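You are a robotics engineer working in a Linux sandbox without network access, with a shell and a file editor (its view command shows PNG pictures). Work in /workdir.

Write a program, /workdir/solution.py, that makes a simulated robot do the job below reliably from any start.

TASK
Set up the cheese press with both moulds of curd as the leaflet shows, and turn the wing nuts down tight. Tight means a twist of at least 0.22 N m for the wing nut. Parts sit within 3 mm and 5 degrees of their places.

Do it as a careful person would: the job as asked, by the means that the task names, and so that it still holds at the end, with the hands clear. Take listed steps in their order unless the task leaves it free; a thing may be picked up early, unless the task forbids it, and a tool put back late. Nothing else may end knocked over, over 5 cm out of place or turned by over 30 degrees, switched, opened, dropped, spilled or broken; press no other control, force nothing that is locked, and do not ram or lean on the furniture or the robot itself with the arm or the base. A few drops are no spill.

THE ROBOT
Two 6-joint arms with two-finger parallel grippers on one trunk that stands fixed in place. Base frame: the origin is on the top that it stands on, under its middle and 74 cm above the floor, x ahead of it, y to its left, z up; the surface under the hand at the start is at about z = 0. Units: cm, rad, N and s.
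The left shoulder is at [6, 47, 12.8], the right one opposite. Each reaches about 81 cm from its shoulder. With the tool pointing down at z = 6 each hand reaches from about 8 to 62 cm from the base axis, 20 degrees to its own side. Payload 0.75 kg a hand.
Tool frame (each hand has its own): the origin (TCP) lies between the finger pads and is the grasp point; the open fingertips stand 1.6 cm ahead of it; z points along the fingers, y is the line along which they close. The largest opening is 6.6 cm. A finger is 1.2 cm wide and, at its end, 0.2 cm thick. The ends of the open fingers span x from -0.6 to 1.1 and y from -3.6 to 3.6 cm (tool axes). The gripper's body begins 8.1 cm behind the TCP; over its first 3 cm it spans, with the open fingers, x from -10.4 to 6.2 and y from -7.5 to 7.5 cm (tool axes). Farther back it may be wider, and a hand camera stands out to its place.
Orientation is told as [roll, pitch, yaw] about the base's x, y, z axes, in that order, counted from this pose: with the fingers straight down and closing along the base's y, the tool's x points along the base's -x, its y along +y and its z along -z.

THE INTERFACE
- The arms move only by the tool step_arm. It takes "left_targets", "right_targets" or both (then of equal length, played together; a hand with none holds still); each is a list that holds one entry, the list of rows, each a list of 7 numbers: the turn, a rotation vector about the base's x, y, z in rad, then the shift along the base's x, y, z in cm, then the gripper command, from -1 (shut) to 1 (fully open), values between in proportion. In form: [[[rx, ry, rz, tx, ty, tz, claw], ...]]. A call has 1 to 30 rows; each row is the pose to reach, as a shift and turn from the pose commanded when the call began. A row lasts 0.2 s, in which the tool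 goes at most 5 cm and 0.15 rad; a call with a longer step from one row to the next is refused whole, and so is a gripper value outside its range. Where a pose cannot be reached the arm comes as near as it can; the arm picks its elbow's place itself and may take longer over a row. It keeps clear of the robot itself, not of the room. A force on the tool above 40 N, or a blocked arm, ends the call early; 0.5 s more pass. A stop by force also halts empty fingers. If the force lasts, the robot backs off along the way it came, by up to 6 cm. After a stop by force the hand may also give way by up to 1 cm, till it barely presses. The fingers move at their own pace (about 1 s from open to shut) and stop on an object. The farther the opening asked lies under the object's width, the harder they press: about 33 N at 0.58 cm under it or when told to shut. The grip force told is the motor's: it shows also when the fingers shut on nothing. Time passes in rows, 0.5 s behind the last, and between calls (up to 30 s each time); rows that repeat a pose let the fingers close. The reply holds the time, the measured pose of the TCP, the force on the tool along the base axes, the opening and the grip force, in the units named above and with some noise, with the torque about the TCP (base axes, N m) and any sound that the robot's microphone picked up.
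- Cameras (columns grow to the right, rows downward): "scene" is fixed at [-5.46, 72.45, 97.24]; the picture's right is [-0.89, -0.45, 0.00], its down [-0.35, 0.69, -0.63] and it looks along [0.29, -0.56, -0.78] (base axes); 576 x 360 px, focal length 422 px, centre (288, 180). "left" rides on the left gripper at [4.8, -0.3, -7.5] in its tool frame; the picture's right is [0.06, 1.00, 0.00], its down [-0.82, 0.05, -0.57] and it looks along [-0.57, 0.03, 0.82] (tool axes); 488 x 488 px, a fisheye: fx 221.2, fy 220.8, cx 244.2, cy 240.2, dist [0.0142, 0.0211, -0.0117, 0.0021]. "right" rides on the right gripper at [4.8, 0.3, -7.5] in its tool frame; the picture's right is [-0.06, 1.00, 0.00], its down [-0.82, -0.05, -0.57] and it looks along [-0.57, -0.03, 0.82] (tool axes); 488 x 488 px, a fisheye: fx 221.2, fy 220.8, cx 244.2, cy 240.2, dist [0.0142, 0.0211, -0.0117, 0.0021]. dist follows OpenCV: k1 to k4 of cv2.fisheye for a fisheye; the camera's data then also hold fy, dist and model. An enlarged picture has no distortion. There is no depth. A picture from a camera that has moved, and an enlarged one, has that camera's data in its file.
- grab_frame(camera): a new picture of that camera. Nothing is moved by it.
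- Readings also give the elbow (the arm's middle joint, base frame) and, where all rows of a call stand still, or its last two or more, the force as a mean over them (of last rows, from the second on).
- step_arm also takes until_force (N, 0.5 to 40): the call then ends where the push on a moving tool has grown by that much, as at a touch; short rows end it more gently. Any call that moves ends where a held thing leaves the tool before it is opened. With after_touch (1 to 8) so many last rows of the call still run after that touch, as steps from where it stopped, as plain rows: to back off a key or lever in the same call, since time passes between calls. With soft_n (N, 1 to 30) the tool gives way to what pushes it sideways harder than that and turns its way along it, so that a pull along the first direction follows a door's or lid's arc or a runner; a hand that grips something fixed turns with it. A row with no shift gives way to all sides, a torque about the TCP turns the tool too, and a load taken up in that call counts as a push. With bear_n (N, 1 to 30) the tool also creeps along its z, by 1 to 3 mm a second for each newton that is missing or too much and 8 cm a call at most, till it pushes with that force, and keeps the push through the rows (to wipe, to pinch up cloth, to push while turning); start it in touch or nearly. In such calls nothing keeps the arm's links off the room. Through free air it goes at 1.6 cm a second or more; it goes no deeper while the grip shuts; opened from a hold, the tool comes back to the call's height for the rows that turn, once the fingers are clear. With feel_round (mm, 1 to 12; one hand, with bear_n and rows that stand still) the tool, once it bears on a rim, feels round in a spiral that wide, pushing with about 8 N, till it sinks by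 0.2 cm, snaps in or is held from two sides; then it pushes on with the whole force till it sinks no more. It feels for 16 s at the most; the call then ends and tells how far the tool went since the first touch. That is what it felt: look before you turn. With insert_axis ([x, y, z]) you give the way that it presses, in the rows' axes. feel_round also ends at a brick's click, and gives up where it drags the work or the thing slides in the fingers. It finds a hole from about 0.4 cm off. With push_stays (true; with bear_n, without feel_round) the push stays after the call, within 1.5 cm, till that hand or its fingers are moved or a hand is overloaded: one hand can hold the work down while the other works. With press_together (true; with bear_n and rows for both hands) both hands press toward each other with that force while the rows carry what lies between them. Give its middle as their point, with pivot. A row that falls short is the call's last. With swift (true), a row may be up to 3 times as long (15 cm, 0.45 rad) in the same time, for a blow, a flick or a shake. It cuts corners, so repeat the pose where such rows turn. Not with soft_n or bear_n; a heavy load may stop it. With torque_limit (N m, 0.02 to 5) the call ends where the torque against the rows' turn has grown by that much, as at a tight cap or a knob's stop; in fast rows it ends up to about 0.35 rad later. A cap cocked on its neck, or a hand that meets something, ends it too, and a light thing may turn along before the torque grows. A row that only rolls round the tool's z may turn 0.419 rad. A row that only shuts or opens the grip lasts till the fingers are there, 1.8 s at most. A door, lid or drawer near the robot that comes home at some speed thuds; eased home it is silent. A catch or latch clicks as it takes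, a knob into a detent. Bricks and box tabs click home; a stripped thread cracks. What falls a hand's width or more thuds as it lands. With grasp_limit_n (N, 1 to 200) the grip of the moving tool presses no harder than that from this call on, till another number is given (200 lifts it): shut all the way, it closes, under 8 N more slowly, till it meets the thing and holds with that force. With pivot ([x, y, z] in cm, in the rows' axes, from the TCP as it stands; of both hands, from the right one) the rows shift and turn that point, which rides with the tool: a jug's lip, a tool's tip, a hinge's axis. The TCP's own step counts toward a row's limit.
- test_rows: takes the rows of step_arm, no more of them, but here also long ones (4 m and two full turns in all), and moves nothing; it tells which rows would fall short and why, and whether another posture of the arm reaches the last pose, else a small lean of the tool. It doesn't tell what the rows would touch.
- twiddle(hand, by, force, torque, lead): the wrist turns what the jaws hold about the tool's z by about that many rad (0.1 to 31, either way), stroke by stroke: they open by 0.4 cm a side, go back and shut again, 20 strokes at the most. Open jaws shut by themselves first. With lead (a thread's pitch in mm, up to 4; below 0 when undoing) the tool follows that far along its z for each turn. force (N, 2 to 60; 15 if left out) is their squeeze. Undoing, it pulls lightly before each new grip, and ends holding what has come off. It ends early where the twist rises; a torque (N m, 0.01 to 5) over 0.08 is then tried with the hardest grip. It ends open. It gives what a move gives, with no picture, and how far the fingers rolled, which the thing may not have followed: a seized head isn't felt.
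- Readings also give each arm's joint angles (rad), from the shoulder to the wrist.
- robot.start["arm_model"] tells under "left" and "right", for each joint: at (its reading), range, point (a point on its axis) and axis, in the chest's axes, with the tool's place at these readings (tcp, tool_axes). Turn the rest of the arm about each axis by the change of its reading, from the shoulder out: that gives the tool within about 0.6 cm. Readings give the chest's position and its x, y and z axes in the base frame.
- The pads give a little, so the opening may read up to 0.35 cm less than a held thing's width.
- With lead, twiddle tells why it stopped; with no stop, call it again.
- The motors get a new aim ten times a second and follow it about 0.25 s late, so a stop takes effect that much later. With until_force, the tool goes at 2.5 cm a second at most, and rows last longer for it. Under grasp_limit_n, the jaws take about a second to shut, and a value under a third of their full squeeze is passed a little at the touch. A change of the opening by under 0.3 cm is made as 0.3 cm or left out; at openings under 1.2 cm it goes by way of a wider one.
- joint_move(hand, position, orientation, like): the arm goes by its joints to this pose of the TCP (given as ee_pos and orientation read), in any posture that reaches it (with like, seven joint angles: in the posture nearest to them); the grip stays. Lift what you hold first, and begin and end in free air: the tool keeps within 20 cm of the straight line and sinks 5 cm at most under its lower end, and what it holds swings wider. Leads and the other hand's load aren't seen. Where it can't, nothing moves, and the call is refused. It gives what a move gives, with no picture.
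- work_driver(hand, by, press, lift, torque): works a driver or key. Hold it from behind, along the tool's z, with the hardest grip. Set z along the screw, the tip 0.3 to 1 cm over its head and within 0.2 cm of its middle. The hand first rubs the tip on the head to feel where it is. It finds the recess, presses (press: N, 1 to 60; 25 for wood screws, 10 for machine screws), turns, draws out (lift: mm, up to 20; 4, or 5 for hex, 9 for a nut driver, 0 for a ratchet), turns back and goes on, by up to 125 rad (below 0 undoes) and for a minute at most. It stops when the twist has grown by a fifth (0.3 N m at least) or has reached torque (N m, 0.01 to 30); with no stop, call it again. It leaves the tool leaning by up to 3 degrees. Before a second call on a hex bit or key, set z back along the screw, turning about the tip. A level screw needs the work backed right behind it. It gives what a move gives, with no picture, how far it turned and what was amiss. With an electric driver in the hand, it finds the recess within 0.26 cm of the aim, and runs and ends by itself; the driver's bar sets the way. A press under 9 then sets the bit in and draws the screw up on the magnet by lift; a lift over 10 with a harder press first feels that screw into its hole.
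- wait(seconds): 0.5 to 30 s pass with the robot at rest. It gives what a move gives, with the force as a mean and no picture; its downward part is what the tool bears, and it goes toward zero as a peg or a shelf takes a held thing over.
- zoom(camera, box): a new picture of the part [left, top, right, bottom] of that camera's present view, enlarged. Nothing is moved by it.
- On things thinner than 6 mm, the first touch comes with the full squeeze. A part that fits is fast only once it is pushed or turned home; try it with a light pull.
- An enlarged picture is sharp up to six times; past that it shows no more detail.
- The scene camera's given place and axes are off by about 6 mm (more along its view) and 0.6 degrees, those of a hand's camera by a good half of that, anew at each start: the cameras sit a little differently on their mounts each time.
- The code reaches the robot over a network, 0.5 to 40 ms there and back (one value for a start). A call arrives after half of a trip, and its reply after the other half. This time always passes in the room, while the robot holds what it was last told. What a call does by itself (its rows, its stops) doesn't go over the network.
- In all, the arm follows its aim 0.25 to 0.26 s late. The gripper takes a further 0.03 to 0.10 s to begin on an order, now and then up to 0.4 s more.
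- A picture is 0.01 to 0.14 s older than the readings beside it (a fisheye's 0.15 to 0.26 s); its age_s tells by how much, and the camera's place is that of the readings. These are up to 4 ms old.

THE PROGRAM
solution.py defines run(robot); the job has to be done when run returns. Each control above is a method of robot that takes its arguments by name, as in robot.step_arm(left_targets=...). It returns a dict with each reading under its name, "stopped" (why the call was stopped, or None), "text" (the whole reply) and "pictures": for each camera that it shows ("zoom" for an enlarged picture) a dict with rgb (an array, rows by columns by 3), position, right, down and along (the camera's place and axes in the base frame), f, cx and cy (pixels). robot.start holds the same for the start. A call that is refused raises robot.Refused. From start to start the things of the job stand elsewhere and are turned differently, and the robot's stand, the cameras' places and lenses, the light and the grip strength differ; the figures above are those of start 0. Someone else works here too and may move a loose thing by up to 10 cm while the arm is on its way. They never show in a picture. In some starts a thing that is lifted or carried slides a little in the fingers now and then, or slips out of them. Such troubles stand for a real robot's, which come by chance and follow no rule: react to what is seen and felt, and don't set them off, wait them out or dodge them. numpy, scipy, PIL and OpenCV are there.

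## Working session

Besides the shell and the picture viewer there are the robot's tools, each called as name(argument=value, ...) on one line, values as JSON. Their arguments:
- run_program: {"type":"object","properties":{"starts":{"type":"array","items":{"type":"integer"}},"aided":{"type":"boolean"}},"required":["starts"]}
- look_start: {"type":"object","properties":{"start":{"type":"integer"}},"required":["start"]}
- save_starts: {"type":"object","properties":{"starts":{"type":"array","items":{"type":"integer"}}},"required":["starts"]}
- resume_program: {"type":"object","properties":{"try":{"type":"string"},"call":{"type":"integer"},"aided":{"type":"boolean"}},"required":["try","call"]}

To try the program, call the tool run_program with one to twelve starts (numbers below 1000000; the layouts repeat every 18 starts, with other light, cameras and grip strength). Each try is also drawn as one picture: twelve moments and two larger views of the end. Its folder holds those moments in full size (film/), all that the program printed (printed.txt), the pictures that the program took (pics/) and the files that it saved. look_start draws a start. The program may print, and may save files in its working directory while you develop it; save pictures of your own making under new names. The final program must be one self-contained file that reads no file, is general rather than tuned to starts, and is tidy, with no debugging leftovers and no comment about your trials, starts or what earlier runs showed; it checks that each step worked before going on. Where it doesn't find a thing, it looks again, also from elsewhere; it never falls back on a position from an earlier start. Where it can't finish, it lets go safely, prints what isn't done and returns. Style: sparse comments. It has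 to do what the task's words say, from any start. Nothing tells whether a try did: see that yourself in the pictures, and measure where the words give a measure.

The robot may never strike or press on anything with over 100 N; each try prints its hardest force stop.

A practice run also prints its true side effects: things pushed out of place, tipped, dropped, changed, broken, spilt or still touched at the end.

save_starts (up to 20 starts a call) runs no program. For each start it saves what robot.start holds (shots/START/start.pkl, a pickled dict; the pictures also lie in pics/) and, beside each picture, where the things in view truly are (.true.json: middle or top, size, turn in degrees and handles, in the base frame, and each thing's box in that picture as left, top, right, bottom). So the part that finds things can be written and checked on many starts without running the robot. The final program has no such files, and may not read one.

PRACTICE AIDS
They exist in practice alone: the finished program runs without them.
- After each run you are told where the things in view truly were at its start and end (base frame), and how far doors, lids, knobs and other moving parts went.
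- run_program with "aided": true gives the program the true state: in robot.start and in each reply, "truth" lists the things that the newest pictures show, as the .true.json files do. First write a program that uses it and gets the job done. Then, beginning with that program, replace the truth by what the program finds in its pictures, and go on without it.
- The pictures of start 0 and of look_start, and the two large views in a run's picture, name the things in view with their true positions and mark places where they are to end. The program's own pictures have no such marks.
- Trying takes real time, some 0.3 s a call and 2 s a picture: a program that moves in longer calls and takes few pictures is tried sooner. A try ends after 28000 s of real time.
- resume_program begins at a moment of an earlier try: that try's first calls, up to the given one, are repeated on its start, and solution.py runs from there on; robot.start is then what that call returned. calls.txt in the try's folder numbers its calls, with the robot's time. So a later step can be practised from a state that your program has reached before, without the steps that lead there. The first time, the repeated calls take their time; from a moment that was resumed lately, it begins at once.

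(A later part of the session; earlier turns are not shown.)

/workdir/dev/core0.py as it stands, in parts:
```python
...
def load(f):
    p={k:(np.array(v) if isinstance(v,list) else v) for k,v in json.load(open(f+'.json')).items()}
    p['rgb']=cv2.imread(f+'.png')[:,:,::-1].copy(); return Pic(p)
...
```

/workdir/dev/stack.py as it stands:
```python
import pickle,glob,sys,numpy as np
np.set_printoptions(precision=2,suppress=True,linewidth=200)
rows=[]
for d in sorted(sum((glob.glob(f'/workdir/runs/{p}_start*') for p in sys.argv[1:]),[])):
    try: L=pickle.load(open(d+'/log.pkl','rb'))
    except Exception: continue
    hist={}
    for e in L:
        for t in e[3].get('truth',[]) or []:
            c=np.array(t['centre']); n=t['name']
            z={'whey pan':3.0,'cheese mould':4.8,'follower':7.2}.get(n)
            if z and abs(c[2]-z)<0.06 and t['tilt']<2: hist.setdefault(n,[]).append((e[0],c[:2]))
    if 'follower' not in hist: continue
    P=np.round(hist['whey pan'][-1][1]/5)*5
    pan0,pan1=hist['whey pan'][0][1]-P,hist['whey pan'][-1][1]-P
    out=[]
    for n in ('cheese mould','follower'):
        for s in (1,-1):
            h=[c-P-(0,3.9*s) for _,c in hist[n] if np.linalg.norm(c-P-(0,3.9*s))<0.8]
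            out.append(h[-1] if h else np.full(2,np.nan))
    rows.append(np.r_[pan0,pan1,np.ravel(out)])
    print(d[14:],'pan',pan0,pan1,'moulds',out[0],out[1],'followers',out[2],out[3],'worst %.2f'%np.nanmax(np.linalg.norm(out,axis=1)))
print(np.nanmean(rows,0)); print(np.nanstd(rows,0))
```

```bash
cd /workdir; python dev/stack.py 050; for d in runs/050_*; do echo $d $(grep -c moving $d/notes.txt); grep -E "moving|trouble|TROUBLE" $d/notes.txt | cut -c1-70 | head -12 | tr '\n' ';'; echo; done
```

```text
050_start224 pan [ 0.1 -0.1] [0.  0.1] moulds [0. 0.] [0. 0.] followers [0. 0.] [-0.1  0. ] worst 0.10
050_start225 pan [-0.1  0. ] [-0.1  0.1] moulds [0. 0.] [-0.1  0.1] followers [-0.1 -0.1] [-0.1  0.1] worst 0.14
050_start226 pan [ 0.1 -0.1] [0.1 0. ] moulds [0.1 0. ] [0. 0.] followers [ 0.1 -0.1] [0. 0.] worst 0.14
050_start227 pan [-0.1  0.1] [-0.1  0.1] moulds [0. 0.] [-0.1  0.1] followers [0.1 0. ] [0.  0.1] worst 0.14
050_start228 pan [-0.1  0.1] [-0.1  0.1] moulds [-0.1  0. ] [-0.1  0. ] followers [-0.1  0. ] [-0.1 -0.1] worst 0.14
050_start232 pan [-0.1  0.1] [-0.1  0.1] moulds [-0.1  0. ] [-0.1 -0. ] followers [-0.1 -0.1] [-0.1  0.1] worst 0.14
[-0.03  0.02 -0.05  0.08 -0.02  0.   -0.07  0.03 -0.02 -0.05 -0.07  0.03]
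[0.09 0.09 0.08 0.04 0.07 0.   0.05 0.05 0.09 0.05 0.05 0.07]
runs/050_start224 168
[7] moving [ 0.04 -0.04  0.  ];[9] moving [ 0.04 -0.05  0.01];[16] moving [0.1  0.   0.01];[18] moving [0.11 0.01 0.  ];[22] moving [ 0.1   0.06 -0.01];[24] moving [ 0.1   0.07 -0.  ];[32] moving [0.12 0.01 0.  ];[34] moving [0.11 0.   0.  ];[38] moving [ 0.08 -0.02  0.01];[40] moving [ 0.08 -0.02  0.01];[51] moving [ 0.05 -0.07  0.  ];[53] moving [ 0.05 -0.07  0.  ];
runs/050_start225 241
[12] moving [0.01 0.06 0.01];[14] moving [ 0.01  0.07 -0.  ];[18] moving [-0.08  0.1  -0.01];[20] moving [-0.07  0.1  -0.02];[26] moving [-0.01  0.07 -0.06];[28] moving [-0.01  0.07 -0.06];[32] moving [-0.01  0.09 -0.02];[34] moving [-0.02  0.09 -0.02];[38] moving [-0.01  0.07 -0.01];[40] moving [-0.01  0.08  0.  ];[51] moving [ 0.03  0.07 -0.03];[53] moving [ 0.03  0.07 -0.03];
runs/050_start226 168
[12] moving [ 0.01 -0.08 -0.03];[14] moving [ 0.01 -0.09 -0.03];[18] moving [ 0.08 -0.1  -0.02];[20] moving [ 0.09 -0.1  -0.02];[28] moving [ 0.02 -0.07 -0.01];[30] moving [ 0.03 -0.07 -0.  ];[34] moving [ 0.02 -0.06 -0.04];[36] moving [ 0.03 -0.06 -0.02];[47] moving [-0.01 -0.09  0.03];[49] moving [-0.01 -0.09  0.03];[53] moving [-0.08 -0.11  0.02];[55] moving [-0.07 -0.11  0.01];
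runs/050_start227 48
[14] moving [-0.01 -0.07  0.01];[16] moving [-0.01 -0.07 -0.  ];[24] moving [-0.08  0.   -0.  ];[26] moving [-0.07  0.01 -0.  ];[41] moving [-0.03  0.05 -0.01];[43] moving [-0.03  0.05 -0.01];[53] moving [-0.07  0.01 -0.  ];[89] moving [-0.03  0.05 -0.02];[133] moving [-0.04  0.05  0.02];[142] moving [-0.04  0.02 -0.04];[161] moving [-0.05  0.04 -0.03];[163] moving [-0.05  0.04 -0.03];
runs/050_start228 108
[12] moving [-0.01 -0.1  -0.  ];[14] moving [-0.01 -0.1  -0.01];[18] moving [ 0.04 -0.09 -0.03];[20] moving [ 0.05 -0.1  -0.03];[26] moving [-0.02 -0.06  0.03];[30] moving [ 0.03 -0.09 -0.01];[32] moving [ 0.02 -0.1  -0.01];[47] moving [-0.08 -0.07 -0.02];[49] moving [-0.09 -0.07 -0.02];[57] moving [-0.02 -0.06 -0.02];[59] moving [-0.01 -0.08 -0.  ];[63] moving [-0.04 -0.06  0.02];
runs/050_start232 85
[14] moving [0.04 0.11 0.01];[16] moving [0.04 0.1  0.01];[24] moving [0.01 0.08 0.02];[26] moving [0.01 0.08 0.02];[41] moving [ 0.07 -0.    0.  ];[43] moving [ 0.07 -0.01  0.  ];[51] moving [ 0.06  0.02 -0.02];[53] moving [ 0.06  0.02 -0.02];[57] moving [ 0.06 -0.   -0.01];[96] moving [ 0.04  0.02 -0.04];[103] moving [0.07 0.03 0.  ];[105] moving [0.08 0.03 0.01];
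```

```bash
cd /workdir; grep -v -E "moving|settle" runs/050_start226/notes.txt | sed -n '/plan collar/,$p' | cut -c1-190 | head -60; python - <<'E'
import pickle,numpy as np
L=pickle.load(open('/workdir/runs/050_start226/log.pkl','rb'))
last=None
for e in L[500:]:
    T=[(tuple(t['centre']),round(t['tilt'])) for t in e[3].get('truth',[]) or [] if 'collar' in t['name'] and not (abs(t['centre'][1]+10.8)<0.3 and t['centre'][2]>14.6)]
    if T and T!=last: print(e[0],e[1],T,e[3].get('stopped') or ''); last=T
E
grep -h -E "trouble" runs/050_*/notes.txt | cut -d' ' -f2- | sort | uniq -c
```

```text
[597] plan collar right 1.90 2.55 lean 0.00 0.00  [ 18.34 -28.96   1.78]
[603] confirm collar [ 17.94 -29.03   0.63] 63.44 0.91 0.80 true [18.0, -28.6, 0.5] y-70 t0
[607] take [-0.09 -0.08 -0.15]
[610] hold collar 2.49 0.77 59 [ 0.25  1.24 -0.08] [-0.04 -0.02 -0.09]
[613] hold collar 2.49 0.81 59 [ 0.22 -0.01 -0.03] [ 0.02  0.01 -0.04]
[614] seat press 0.91 97 [-0.01  0.07 -0.01]
[615]  close 0.75 8 [ 0.04 -0.07  0.01]
[619] entry 1.82 [-0.09  0.39 -0.02] [-0.09 -0.04  1.55] [-0.4  0.2  0.9]
[620]   down 0.00 [-0.07 -0.02  1.22] 1.22 [0.2 1.  0.5] 
[621]   down 0.00 [-0.07 -0.06  0.5 ] 0.50 [-0.4  0.5 -0.4] 
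[622]   down 0.00 [-0.04 -0.    0.11] 0.11 [-0.7  0.4  1.7] 
[623]   down 0.20 [-0.04  0.01  0.06] 0.06 [-1.1 -2.9 10.8] 
[626] left w+0(1,0)t0 c+1(1,0)t0 f-1(0,0)t0 c-1(0,0)t0 f+1(1,-1)t0
[627] placed collar 0.96 52 [-0.03  1.57  0.  ] [-0.01  0.02  0.13] true [20.0, -10.8, 14.8] y-88 t0
[627] plan collar right 5.97 2.55 lean 0.00 0.00 relay [33.  0.] [ 25.62 -27.76   1.98]
[633] confirm collar [ 25.36 -27.97   0.61] 0.00 0.92 0.83 true [25.4, -27.5, 0.5] y-75 t0
[637] take [-0.18 -0.13 -0.29]
[640] hold collar 2.46 0.76 59 [-0.21  1.25  0.01] [ 0.   -0.02  0.  ]
[643] hold collar 2.46 0.80 59 [ 0.08 -0.05 -0.02] [-0.  0.  0.]
[646] entry 0 [ 0.08 -0.11 -0.06] [ 0.1  -0.02  0.05] [-2.5 -4.   7.5]
[647]   down 0.30 [ 0.11 -0.02  0.05] 0.05 [-1.6 -2.8 10.6] 
[651] left w+0(1,0)t0 c+1(1,0)t0 f-1(0,0)t0 c-1(0,0)t0 f+1(1,-1)t0
[651] plan collar left 2.29 2.55 lean 0.00 0.00  [33.36 -0.02  1.86]
[658] confirm collar [33.32 -0.03  0.69] -0.04 0.88 0.83 true [33.1, 0.4, 0.5] y-120 t0
[662] take [-0.09  0.11 -0.29]
[666] hold collar 2.46 0.77 62 [-0.13  0.82 -0.01] [-0.11 -0.   -0.01]
[673] hold collar 2.46 0.82 60 [-0.67  1.28  0.04] [ 0.03 -0.   -0.04]
[678] seat press 0.81 90 [-0.02 -0.06 -0.02]
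[683]  close 0.96 27 [-0.02  0.01 -0.  ]
[686] entry 1.82 [-0.81 -0.06 -0.36] [-0.07  0.01  2.05] [0.  0.5 8.9]
[687]   down 0.00 [-0.07 -0.15  1.6 ] 1.60 [-0.5 -0.5  9.8] 
[688]   down 0.15 [-0.07 -0.14  1.45] 1.45 [-0.7  1.4 14.1] 
[689]   down 0.12 [-0.11 -0.13  1.12] 1.12 [-1.6  1.5 13.4] 
[690]   down 0.31 [-0.11 -0.17  0.76] 0.76 [-2.3  3.  16.4] 
[691]   down 0.00 [-0.11 -0.17 -0.01] -0.01 [-0.7  0.6 14. ] 
[694] left w+0(1,0)t0 c+1(1,0)t0 f-1(0,0)t0 c-1(0,0)t0 f+1(1,-1)t0
[699] placed collar 0.37 54 [0.22 1.06 0.  ] [-0.03  0.02  0.06] true [20.0, -10.8, 14.8] y-88 t0
[711] placed collar 0.45 56 [-1.25 -0.04  0.  ] [-0.06 -0.04  0.03] true [20.0, -10.8, 14.8] y-88 t0
[714] placed collar 0.34 53 [-2.44 -1.18  0.01] [ 0.14  0.   -0.03] true [20.0, -10.8, 14.8] y-88 t0
[723] placed collar 0.38 56 [-0.13  1.98 -0.  ] [ 0.08  0.02 -0.12] true [20.0, -10.8, 14.8] y-88 t0
[725] lead [19.59 12.07 12.47] 90.00 0.94
[728] sized collar [20.17 11.95 12.97] 3.58 97.72 0.35 0.08 0.47 true [3.5, 4.8, 1.2] y43 t90
[734] lead [3.87 4.63 1.27] 90.00 1.26
[737] sized collar [4.57 4.55 1.28] 79.06 90.52 0.43 0.00 0.84 true [3.5, 4.8, 1.2] y43 t90
[737] lead [20.24 12.07 12.47] 90.00 1.00
[738] sized collar [19.36 12.04 13.13] 1.99 95.27 0.42 0.08 0.54 true [3.5, 4.8, 1.2] y43 t90
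[746] lead [4.13 4.5  1.27] 90.00 1.30
[749] sized collar [4.69 4.44 1.28] 90.35 90.55 0.42 0.00 0.78 true [3.5, 4.8, 1.2] y43 t90
[749] lead [17.5   3.13  9.28] 90.00 1.16
[750] sized collar [17.64  3.98  9.65] 90.38 73.63 0.61 0.08 0.75 true [20.0, -10.8, 14.8] y-88 t0
[750] lead [18.8   3.45  8.48] 0.00 1.15
[753] sized collar [18.62  4.17  6.41] 60.65 69.43 0.53 0.08 0.65 true [3.5, 4.8, 1.2] y43 t90
[753] lead [17.5  -2.87 11.68] 0.00 0.96
[754] sized collar [17.68 -2.86 11.42] 21.93 68.72 0.19 0.08 0.31 true [20.0, -10.8, 14.8] y-88 t0
[777] lead [18.48  3.78  8.48] 0.00 1.43
[782] sized collar [18.51  3.82  8.56] 16.81 26.74 0.51 0.08 0.64 true [20.0, -10.8, 14.8] y-88 t0
[782] lead [17.5  -2.55  8.48] 0.00 1.37
[787] sized collar [17.96 -2.57  8.95] 59.28 72.90 0.45 0.08 0.65 true [20.0, -10.8, 14.8] y-88 t0
[787] lead [4.13 4.5  1.27] 90.00 1.17
[792] sized collar [4.74 4.51 1.28] 98.78 90.22 0.45 0.00 0.81 true [3.5, 4.8, 1.2] y43 t90
500 step_arm [((25.4, -27.5, 0.5), 0), ((18.0, -28.6, 0.5), 0)] 
608 step_arm [((25.4, -27.5, 0.5), 0), ((18.0, -28.8, 0.5), 0)] 
609 step_arm [((25.4, -27.5, 0.5), 0), ((17.9, -29.0, 2.5), 1)] 
611 step_arm [((25.4, -27.5, 0.5), 0), ((27.1, -17.9, 19.9), 1)] 
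612 step_arm [((25.4, -27.5, 0.5), 0)] 
638 step_arm [((25.4, -27.6, 0.5), 0)] 
639 step_arm [((25.3, -27.7, 2.6), 0)] 
641 step_arm [((40.1, -6.9, 3.4), 1)] 
642 step_arm [((32.7, 0.3, 3.5), 1)] 
644 step_arm [((32.7, 0.5, 1.8), 1)] 
645 step_arm [((33.1, 0.5, 1.0), 1)] 
646 step_arm [((33.1, 0.4, 0.5), 0)] 
663 step_arm [((33.1, 0.3, 0.5), 0)] 
664 step_arm [((32.8, 0.8, 1.6), 2)] 
665 step_arm [((33.1, 0.3, 2.9), 0)] 
667 step_arm [((27.0, 17.9, 20.5), 2)] 
668 step_arm [((20.0, 10.8, 20.3), 1)] 
672 step_arm [((20.0, 10.8, 20.4), 1)] 
682 step_arm [((20.0, 10.7, 20.4), 1)] 
684 step_arm [((20.0, 10.6, 18.4), 2)] 
685 step_arm [((19.8, 10.7, 17.1), 3)] 
686 step_arm [((19.9, 10.6, 16.7), 2)] 
687 step_arm [((19.9, 10.5, 16.5), 21)] 
688 step_arm [((19.8, 10.5, 16.3), 31)] 
689 step_arm [((19.8, 10.4, 16.2), 47)] 
690 step_arm [((19.8, 10.4, 16.2), 51)] 
691 step_arm [((19.7, 10.4, 16.2), 54)] 
692 step_arm [((19.7, 10.4, 16.2), 53)] 
693 step_arm [((3.5, 4.8, 1.2), 90)] 
      1 trouble the collar is not where it was
      1 trouble the fingers did not get round the wing nut
      1 trouble the follower is not where it was
      4 trouble the left hand was stopped on its way
      2 trouble the mould is not where it was
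      1 trouble the robot refused a move: row 1 steps farther than a row can; nothing moved
      1 trouble the spring does not lie well in the fingers
      1 trouble the wing nut did not go into its place
```

View /workdir/runs/050_start226/film.png

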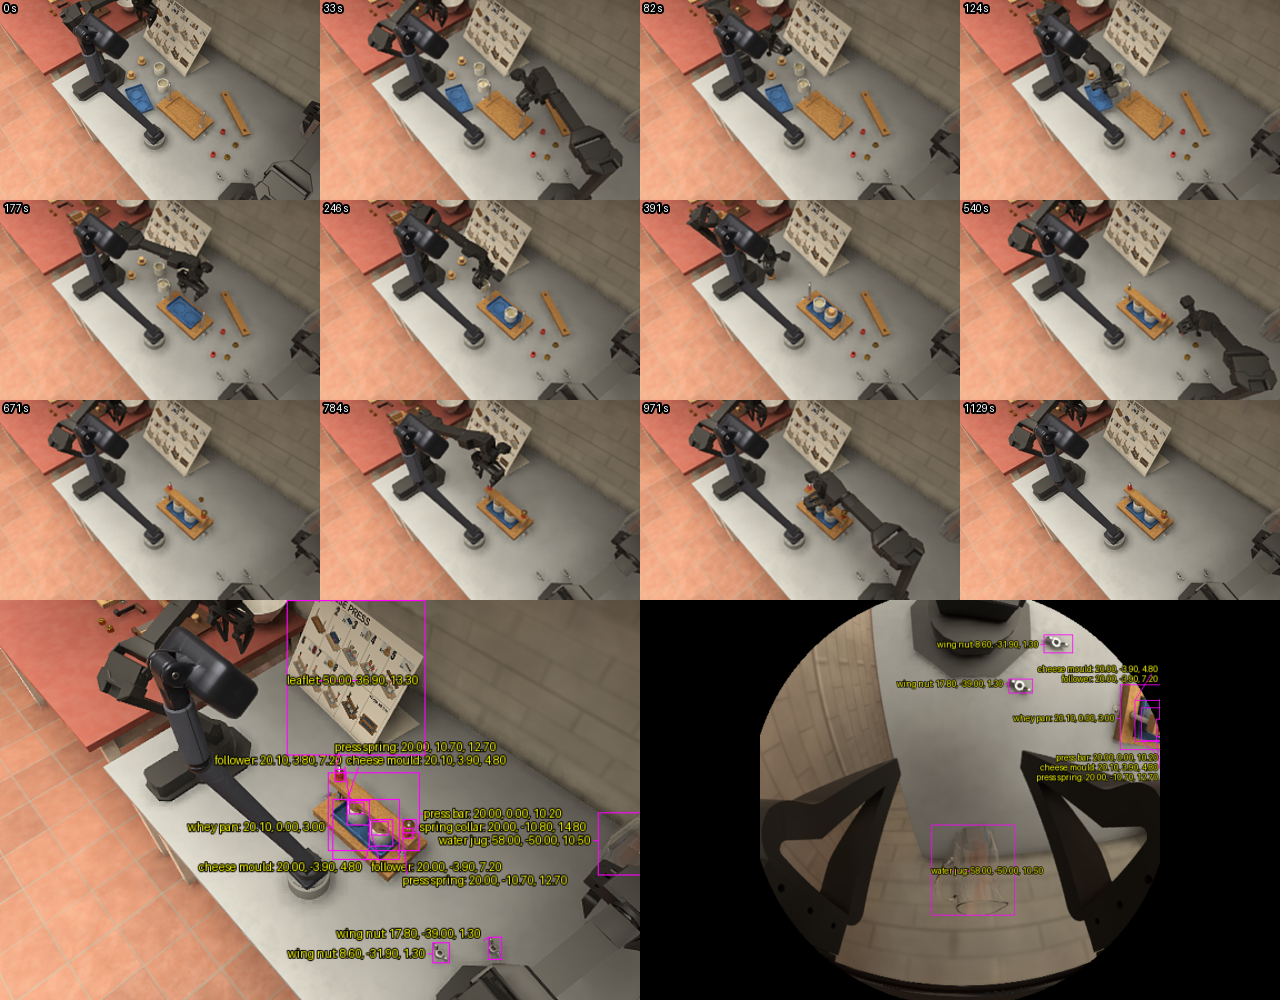

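```bash
cd /workdir && ls && wc -l src/*.py && diff -r src tmp/src_044
```

```text
build.sh
dev
final.sh
mont.py
ortho.py
pics
plot.py
resume.sh
runs
shots
solution.py
src
start0
tmp
   143 src/a_base.py
   209 src/b_shapes.py
   139 src/c_vision.py
   304 src/d_arm.py
   268 src/e_find.py
   225 src/f_plan.py
   241 src/g_bench.py
   479 src/h_job.py
  2008 total
diff -r src/d_arm.py tmp/src_044/d_arm.py
224,233d223
<     def shoot(self, at, span):
<         if at is None:
<             return Picture(self.rig.robot.grab_frame(camera=self.side)["pictures"][self.side])
<         lens = self.rig.lenses[self.side]
<         lens.pose = self.camera(self.q)
<         half, size = np.clip(span * lens.scale(at) / 2, 41, 115), np.array(lens.rgb.shape[1::-1])
<         middle = np.clip(lens.project(at), half, size - half)
<         box = [*map(float, middle - half), *map(float, middle + half)]
<         return Picture(self.rig.robot.zoom(camera=self.side, box=box)["pictures"]["zoom"])
< 
235,241c225,235
<         """A picture of the hand's camera with the arm at rest, or an enlarged one of span cm round a point."""
<         picture = self.shoot(at, span)
<         for _ in range(2):
<             if norm(gap(picture.told, self.chain.pose(self.q) @ self.eye)[3:]) > 0.06:
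<                 say("moving", gap(picture.told, self.chain.pose(self.q) @ self.eye)[3:])  #D
<                 self.aim([np.zeros(6)] * 2)
<                 picture = self.shoot(at, span)
---
>         """A picture of the hand's camera, or an enlarged one of span cm round a point."""
>         if at is None:
>             data = self.rig.robot.grab_frame(camera=self.side)["pictures"][self.side]
>         else:
>             lens = self.rig.lenses[self.side]
>             lens.pose = self.camera(self.q)
>             half, size = np.clip(span * lens.scale(at) / 2, 41, 115), np.array(lens.rgb.shape[1::-1])
>             middle = np.clip(lens.project(at), half, size - half)
>             box = [*map(float, middle - half), *map(float, middle + half)]
>             data = self.rig.robot.zoom(camera=self.side, box=box)["pictures"]["zoom"]
>         picture = Picture(data)
diff -r src/h_job.py tmp/src_044/h_job.py
103,104c103
<         if arm.height_over(chosen.take) < 1.1:
<             arm.settle(chosen.take, 0.08, tries=3)
---
>         arm.settle(chosen.take, 0.08, tries=3)
106c105
<             if 0.08 < arm.height_over(chosen.take) < 1.1:
---
>             if arm.height_over(chosen.take) > 0.08:
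```

```bash
cd /workdir && cat src/a_base.py src/d_arm.py
```

```text
"""Assemble the cheese press with two arms, guided by the hand cameras."""
import collections
import contextlib
import functools
import itertools

import cv2
import numpy as np
from scipy.spatial import ConvexHull
from scipy.spatial.transform import Rotation

inv, norm, rad = np.linalg.inv, np.linalg.norm, np.radians
UP = np.array([0.0, 0.0, 1.0])


class Trouble(Exception):
    """A step did not work; it may be tried again."""


class Halt(Exception):
    """The job cannot go on."""


# ---------------------------------------------------------------- poses

def turn(v):
    return cv2.Rodrigues(np.array(v, float))[0] if np.ndim(v) == 1 else Rotation.from_rotvec(v).as_matrix()


def turn_of(R):
    axis, cosine = np.array([R[2, 1] - R[1, 2], R[0, 2] - R[2, 0], R[1, 0] - R[0, 1]]) / 2, (R.trace() - 1) / 2
    if cosine < -0.9:
        return Rotation.from_matrix(R).as_rotvec()
    return axis * np.arctan2(norm(axis), cosine) / max(norm(axis), 1e-15)


def frame(p=(0, 0, 0), v=(0, 0, 0)):
    T = np.eye(4)
    T[:3, :3], T[:3, 3] = turn(v), p
    return T


def flat(x, y, z=0.0, yaw=0.0):
    return frame((x, y, z), (0, 0, yaw))


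def apply(T, P):
    return np.asarray(P) @ T[:3, :3].T + T[:3, 3]


def nudged(T, d):
    """T turned about its own origin by d[:3] and shifted by d[3:], in base axes."""
    N = T.copy()
    N[:3, :3] = turn(d[:3]) @ T[:3, :3]
    N[:3, 3] += d[3:]
    return N


def shifted(T, d):
    return frame(d) @ T


def gap(A, B):
    """The nudge that takes B to A."""
    return np.concatenate([turn_of(A[:3, :3] @ B[:3, :3].T), A[:3, 3] - B[:3, 3]])


def yaw_of(T):
    return np.arctan2(T[1, 0], T[0, 0])


def tilt_of(T):
    return np.arccos(np.clip(T[2, 2], -1, 1))


def lowest(pose, solids):
    return min(apply(pose, solid.corners)[:, 2].min() for solid in solids)


def wrap(a, period=2 * np.pi):
    return (a + period / 2) % period - period / 2


def hand_pose(p, yaw, lean=0.0):
    """Fingers down, turned by yaw and leaning about their closing line, away from the camera."""
    return frame(p, (0, 0, yaw)) @ frame(v=(0, np.pi - lean, 0))


def jacobian(f, n, h=1e-5):
    f0 = f(np.zeros(n))
    return f0, np.stack([(f(h * e) - f0) / h for e in np.eye(n)], -1)


class Chain:
    """Kinematics of one arm."""
    JOINTS = [0, 1, 3, 4, 5, 6]

    def __init__(self, model, chest):
        self.chest = frame(chest)
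        self.at, self.range, self.points, axes = (
            np.array(model[k], float)[self.JOINTS] for k in ("at", "range", "point", "axis"))
        self.axes = axes / norm(axes, axis=1, keepdims=True)
        self.tool = frame(model["tcp"], turn_of(np.array(model["tool_axes"]).T))
        tool, axes, points = self.links(np.zeros(6))
        self.from_zero, self.signs, self.shoulder, self.wrist = inv(tool), np.sign(axes.sum(1)), points[1], points[4]
        upper, fore = points[2] - points[1], points[4] - points[2]
        self.upper, self.fore, self.kink = norm(upper), norm(fore), np.arctan2(upper[0], upper[2])

    def links(self, q):
        """The tool's pose, and each joint's axis and a point on it."""
        T, axes, points = self.chest, [], []
        for angle, w, p in zip(q - self.at, self.axes, self.points):
            axes.append(T[:3, :3] @ w)
            points.append(apply(T, p))
            step = frame(p, angle * w)
            step[:3, 3] -= step[:3, :3] @ p
            T = T @ step
        return T @ self.tool, np.array(axes), np.array(points)

    def pose(self, q):
        return self.links(q)[0]

    def motion(self, q):
        T, axes, points = self.links(q)
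        return T, np.r_[axes.T, np.cross(axes, T[:3, 3] - points).T]

    def solve(self, T, near):
        """Joint angles for T with the elbow up and the wrist set as in near, or None."""
        moved = T @ self.from_zero
        x, y, z = apply(moved, self.wrist) - self.shoulder
        cosine = (x * x + y * y + z * z - self.upper ** 2 - self.fore ** 2) / (2 * self.upper * self.fore)
        if abs(cosine) > 0.99 or np.hypot(x, y) < 6:
            return None
        bearing, bend = np.arctan2(y, x), np.arccos(cosine)
        upper = np.arctan2(np.hypot(x, y), z) - np.arctan2(self.fore * np.sin(bend), self.upper + self.fore * cosine)
        M = turn((0, -upper - bend, 0)) @ turn((0, 0, -bearing)) @ moved[:3, :3]
        twist, pitch, roll = np.arctan2(M[1, 2], M[0, 2]), np.arccos(min(M[2, 2], 1)), np.arctan2(M[2, 1], -M[2, 0])
        if np.cos(twist - self.signs[3] * near[3]) < 0:
            twist, pitch, roll = twist + np.pi, -pitch, roll + np.pi
        return near + wrap(self.signs * (bearing, upper - self.kink, bend + self.kink, twist, pitch, roll) - near)

    def within(self, q, margin=0.06):
        return bool(np.all(q > self.range[:, 0] + margin) and np.all(q < self.range[:, 1] - margin))


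# ---------------------------------------------------------------- arms

SHOULDER_JOINT, ROLL_JOINT = np.eye(6)[[1, 5]]


class Arm:
    """One arm, in true coordinates: the readings corrected by the errors that calibration finds."""
    # Joint zeros, tilt and shift of the arm's base, turn and shift of the camera on its mount.
    ERRORS = np.r_[rad([2, 1.5, 1.5, 3.5, 2.5, 2]), rad([0.6] * 2), [0.6] * 3, rad([0.4] * 3), [0.35] * 3]
    JERK = np.array([1.6, 0, 3.2, 1.8, 2.1, 1.6]) * 1e-3

    def __init__(self, rig, side):
        self.rig, self.side, self.sign = rig, side, 1 if side == "left" else -1
        self.chain = Chain(rig.reply["arm_model"][side], rig.reply["chest position"])
        self.errors = np.zeros(len(self.ERRORS))
        self.slack, self.strain, self.claw = np.zeros(6), np.zeros(6), 1.0
        self.load = self.grasp = self.hold = self.stopped = None
        self.read()
        self.aimed = self.q
        self.eye = inv(self.chain.pose(self.q)) @ Picture(rig.reply["pictures"][side]).told

    def read(self):
        told = {key[len(self.side) + 1:]: v for key, v in self.rig.reply.items() if key.startswith(self.side + "_")}
        tool = frame(told["ee_pos"], Rotation.from_euler("xyz", told["orientation"]).as_rotvec()) @ frame(v=(0, np.pi, 0))
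        angles = np.array(told["joint angles"])[Chain.JOINTS]
        pose, J = self.chain.motion(angles)
        weights = 1 / np.r_[[0.001] * 3, [0.007] * 3]
        J, miss = J * weights[:, None], gap(tool, pose) * weights
        self.q = angles + np.linalg.solve(J.T @ J + np.eye(6) / 0.0008 ** 2, J.T @ miss)
        self.width, self.force, self.torque = told["grip_width"], np.array(told["wrist_force"]), np.array(told["torque"])

    def footing(self, errors):
        return frame(self.chain.shoulder + errors[8:11], (*errors[6:8], 0)) @ frame(-self.chain.shoulder)

    def tool(self, q, errors=None):
        errors = self.errors if errors is None else errors
        return self.footing(errors) @ self.chain.pose(q + errors[:6])

    def camera(self, q, errors=None):
        errors = self.errors if errors is None else errors
        return self.tool(q, errors) @ self.eye @ frame(errors[14:], errors[11:14])

    @property
    def pose(self):
        return self.tool(self.q)

    @property
    def wound(self):
        """The last joint's angle, clockwise from behind."""
        return self.chain.signs[5] * self.q[5]

    @property
    def play(self):
        """How far friction lets each joint trail its aim."""
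        return np.array([4.5, 4 + 0.17 * norm(self.pose[:2, 3] - self.chain.shoulder[:2]), 8, 2, 2.6, 4.5]) * 1e-3

    def off_base(self, T):
        """How far the hand keeps from the zone round the arm's foot that the robot will not enter."""
        P = apply(T, OPEN_HAND)
        return np.hypot(norm(P[:, :2] - self.chain.shoulder[:2], axis=1), 3 * (P[:, 2] - 7.5).clip(0)).min() - 11.2

    def solve(self, T, near=None, margin=0.06):
        """The readings at which the tool truly has pose T, or None."""
        T = inv(self.footing(self.errors)) @ T
        q = self.chain.solve(T, np.zeros(6) if near is None else near)
        if q is None:
            return None
        q = q - self.errors[:6]
        return q if self.chain.within(q, margin) and min(q[2], q[2] + self.errors[2]) > 0.2 + 2 * margin else None

    def call(self, name, turned=0.0, **options):
        """Work one of the robot's controls; turned is the change of the joints' aims. False if it was stopped."""
        try:
            before, self.rig.reply = self.q, getattr(self.rig.robot, name)(**options)
        except self.rig.robot.Refused as refusal:
            raise Trouble(f"the robot refused a move: {refusal}") from None
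        for arm in self.rig.arms:
            arm.read()
        self.stopped, self.aimed = self.rig.reply["stopped"], self.aimed + turned
        behind = self.slack + turned - (self.q - before)
        self.slack = np.clip(behind, -self.play, self.play)
        self.strain = self.strain + behind - self.slack
        if self.stopped:
            self.aimed, self.slack, self.strain = self.q, self.play * (0, 1, 1, 0, 0, 0), np.zeros(6)
        return not self.stopped

    def holds(self):
        if self.stopped:
            self.aim([np.zeros(6)] * 4)
        return self.width > 0.1

    def wake(self):
        """Command the pose that is read, so that the joints' aims are known."""
        self.aimed, self.slack = self.q, self.play * (0, 1, 1, 0, 0, 0)
        self.call("joint_move", hand=self.side, **{name: list(self.rig.reply[f"{self.side}_{key}"]) for name, key in (
            ("position", "ee_pos"), ("orientation", "orientation"), ("like", "joint angles"))})

    def aim(self, turns, **options):
        """Send the joints' aims through these changes, a row each."""
        base = self.chain.pose(self.aimed)
        rows = [[*map(float, gap(self.chain.pose(self.aimed + d), base)), self.claw] for d in turns]
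        return self.call("step_arm", turns[-1], **{self.side + "_targets": [rows]}, **options)

    def follow(self, path, speed=3.6, **options):
        """Go through the joint angles of path, leading each joint by its friction. False if stopped."""
        knots = np.vstack([self.q, path])
        poses = [self.chain.pose(q) for q in knots]
        steps = np.array([gap(b, a) for a, b in zip(poses, poses[1:])])
        length = np.r_[0, np.cumsum(np.maximum(norm(steps[:, 3:], axis=1) / speed, norm(steps[:, :3], axis=1) / 0.105) + 1e-6)]
        n = int(np.ceil(length[-1]))
        marks = np.linspace(0, 1, n + 1) if n < 4 else np.cumsum(np.r_[0, 0.5, np.ones(n - 1), 0.5]) / n
        qs = np.column_stack([np.interp(marks * length[-1], length, column) for column in knots.T])
        for first in range(1, len(qs), 28):
            lead, turns = self.slack, []
            for before, q in zip(qs[first - 1:], qs[first:first + 28]):
                lead = np.clip(lead + 6 * (q - before), -self.play, self.play)
                turns.append(q + lead - self.q - self.slack)
            if not self.aim(turns + turns[-1:] * (first + 28 >= len(qs)), **options):
                return False
        return True

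    def straight(self, goal, start=None):
        """Joint angles along the straight line to goal, or None."""
        q = self.q if start is None else start
        begin, path = self.tool(q), []
        way = gap(goal, begin)
        for t in np.linspace(0, 1, int(max(norm(way[3:]) / 1.5, norm(way[:3]) / 0.1)) + 2)[1:]:
            q = self.solve(nudged(begin, t * way), q, 0.01)
            if q is None:
                return None
            path.append(q)

    def move(self, goal, **options):
        path = self.straight(goal)
        if path is None:
            raise Trouble("a pose is out of reach")
        return self.follow(path, **options)

    def leverage(self, q):
        """How far the tool sinks for a turn of the shoulder."""
        return -self.chain.motion(q + self.errors[:6])[1][5, 1]

    def sink(self, depth):
        """Lower the tool by the shoulder alone, which keeps it from jerking sideways."""
        return self.follow([self.q + SHOULDER_JOINT * depth / self.leverage(self.q)], speed=0.3)

    def poise(self, goal, height):
        """Go to where the shoulder alone has that far to lower the tool to goal."""
        q = self.solve(goal, self.q, 0.0)
        if q is None:
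            raise Trouble("a pose is out of reach")
        self.move(self.tool(q - SHOULDER_JOINT * height / self.leverage(q)), speed=0.6)

    def settle(self, goal, within, point=(0, 0, 0), spin=0.02, tries=8):
        """Set the other joints so that the shoulder alone can lower a point of the tool to its place."""
        offset, scale = frame(point), np.r_[0.008, 0.008, spin, [within] * 3]
        for _ in range(tries):
            here = self.pose @ offset
            miss = gap(goal @ offset, here) / scale
            J = jacobian(lambda d: gap(self.tool(self.q + d) @ offset, here), 6)[1] / scale[:, None]
            options = []
            for used in itertools.product((0, 1), repeat=5):
                A = J * np.insert(used, 1, 1)
                step = np.linalg.solve(A.T @ A + np.eye(6) * 300, A.T @ miss)
                options.append((np.sum((miss - J @ step) ** 2) + np.sum((A * self.JERK) ** 2), step * (1 - SHOULDER_JOINT)))
            step = min(options, key=lambda option: option[0])[1]
            say("  settle", options[0][0], miss * scale, step * 1e3)  #D
            if options[0][0] < 2 or not step.any():
                return
            self.follow([self.q + step])

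    def roll(self, angle, step=0.14, **options):
        """Turn the last joint alone; a positive angle is clockwise from behind. False if stopped."""
        n = int(abs(angle) / step) + 1
        for first in range(0, n, 28):
            turns = [ROLL_JOINT * self.chain.signs * angle * (k + 1) / n for k in range(min(28, n - first))]
            if not self.aim(turns + turns[-1:] * 2, **options):
                return False
        return True

    def height_over(self, goal):
        return self.pose[2, 3] - goal[2, 3]

    def relax(self):
        """Take back what the aims have run ahead of the joints."""
        self.aim([-self.strain - self.slack] * 2)
        self.strain, self.slack = np.zeros(6), np.zeros(6)

    def raised(self, q, height):
        """Joint angles from q up to a height, drawing in where the arm is too short; or None."""
        path, T = [q], self.tool(q)
        while T[2, 3] < height - 0.01:
            T = shifted(T, UP * min(2, height - T[2, 3]))
            inward = (self.chain.shoulder - T[:3, 3]) * (1, 1, 0)
            for _ in range(6):
                q = self.solve(T, path[-1], 0.035)
                if q is not None:
                    break
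                T = shifted(T, inward / norm(inward) * np.sign(norm(inward) - 30))
            else:
                return None
            path.append(q)

    def over(self, T, height):
        """The pose that far above T, or the nearest one that the arm reaches."""
        q = self.solve(T, margin=0.01)
        path = None if q is None else self.raised(q, T[2, 3] + height)
        return shifted(T, UP * height) if path is None else self.tool(path[-1])

    def rise(self, height):
        goal = self.over(self.pose, height)
        for _ in range(3):
            if self.height_over(goal) < -0.4:
                self.move(goal, speed=1.5)

    def grip(self, width, limit=None):
        self.claw = float(np.clip(width / 3.3 - 1, -1, 1))
        self.aim([np.zeros(6)] * 3, **({"grasp_limit_n": limit} if limit else {}))

    def shoot(self, at, span):
        if at is None:
            return Picture(self.rig.robot.grab_frame(camera=self.side)["pictures"][self.side])
        lens = self.rig.lenses[self.side]
        lens.pose = self.camera(self.q)
        half, size = np.clip(span * lens.scale(at) / 2, 41, 115), np.array(lens.rgb.shape[1::-1])
        middle = np.clip(lens.project(at), half, size - half)
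        box = [*map(float, middle - half), *map(float, middle + half)]
        return Picture(self.rig.robot.zoom(camera=self.side, box=box)["pictures"]["zoom"])

    def look(self, at=None, span=None):
        """A picture of the hand's camera with the arm at rest, or an enlarged one of span cm round a point."""
        picture = self.shoot(at, span)
        for _ in range(2):
            if norm(gap(picture.told, self.chain.pose(self.q) @ self.eye)[3:]) > 0.06:
                say("moving", gap(picture.told, self.chain.pose(self.q) @ self.eye)[3:])  #D
                self.aim([np.zeros(6)] * 2)
                picture = self.shoot(at, span)
        picture.arm, picture.width = self, self.width
        picture.q = self.chain.solve(picture.told @ inv(self.eye), self.q)
        if picture.q is None:
            picture.q = self.q
        return self.locate(picture)

    def look_at(self, shape, pose):
        near = 2 * shape.radius * self.rig.lenses[self.side].focal[0] / norm(pose[:3, 3] - self.camera(self.q)[:3, 3]) > 230
        return self.look() if near and shape.radius > 4 else self.look(apply(pose, shape.middle), 2 * shape.radius + 2)

    def locate(self, picture):
        picture.pose, picture.tool = self.camera(picture.q), self.tool(picture.q)
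        picture.blockers = [(picture.tool, fingers(round(picture.width, 1)) + [RAIL])]
        return picture


class Rig:
    """The robot, and the fit of both arms' errors and the press's place to all that the cameras saw."""

    def __init__(self, robot):
        self.robot, self.reply = robot, robot.start
        self.lenses = {side: Picture(robot.start["pictures"][side]) for side in ("left", "right")}
        self.arms = [Arm(self, side) for side in self.lenses]
        self.spread = np.r_[Arm.ERRORS, Arm.ERRORS, 30, 30, 1]
        self.guess, self.state = np.zeros(len(self.spread)), np.zeros(len(self.spread))
        self.cov, self.sightings = np.diag(self.spread ** 2), []

    @property
    def press(self):
        return flat(*self.state[-3:-1], 0, self.state[-1])

    def assume(self, pose):
        self.guess[-3:] = self.state[-3:] = pose[0, 3], pose[1, 3], yaw_of(pose)

    def share(self, arm):
        n = len(Arm.ERRORS)
        return np.r_[np.arange(n) + n * self.arms.index(arm), -3, -2, -1]

    def expect(self, arm, q, thing, x):
        """Where the press or the fingers should stand as the camera sees it."""
        pose = flat(*x[-3:-1], 0, x[-1]) if thing is PRESS else arm.tool(q, x[:-3])
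        return inv(arm.camera(q, x[:-3])) @ pose

    def note(self, picture, thing, pose, cov):
        self.sightings.append(dict(arm=picture.arm, q=picture.q, thing=thing, camera=picture.pose, pose=pose, at=None,
                                   white=np.linalg.cholesky(inv(cov + spread_of(0.04, 0.02))).T))
        for _ in range(4):
            A, b = np.diag(self.spread ** -2.0), (self.guess - self.state) / self.spread ** 2
            for s in self.sightings:
                part = self.share(s["arm"])
                x = self.state[part]
                if s["at"] is None or np.abs((x - s["at"]) / self.spread[part]).max() > 0.25:
                    s["at"] = x
                    s["miss"], s["J"] = jacobian(lambda d: s["white"] @ gap(
                        s["pose"], s["camera"] @ self.expect(s["arm"], s["q"], s["thing"], x + d)), len(x))
                miss = s["miss"] + s["J"] @ (x - s["at"])
                weight = 1 / (1 + miss @ miss / 40) if s is not self.sightings[-1] or _ else 1
                A[np.ix_(part, part)] += weight * s["J"].T @ s["J"]
                b[part] -= weight * s["J"].T @ miss
            self.cov = inv(A)
            self.state = self.state + self.cov @ b
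        for arm in self.arms:
            arm.errors = self.state[self.share(arm)[:-3]]
```

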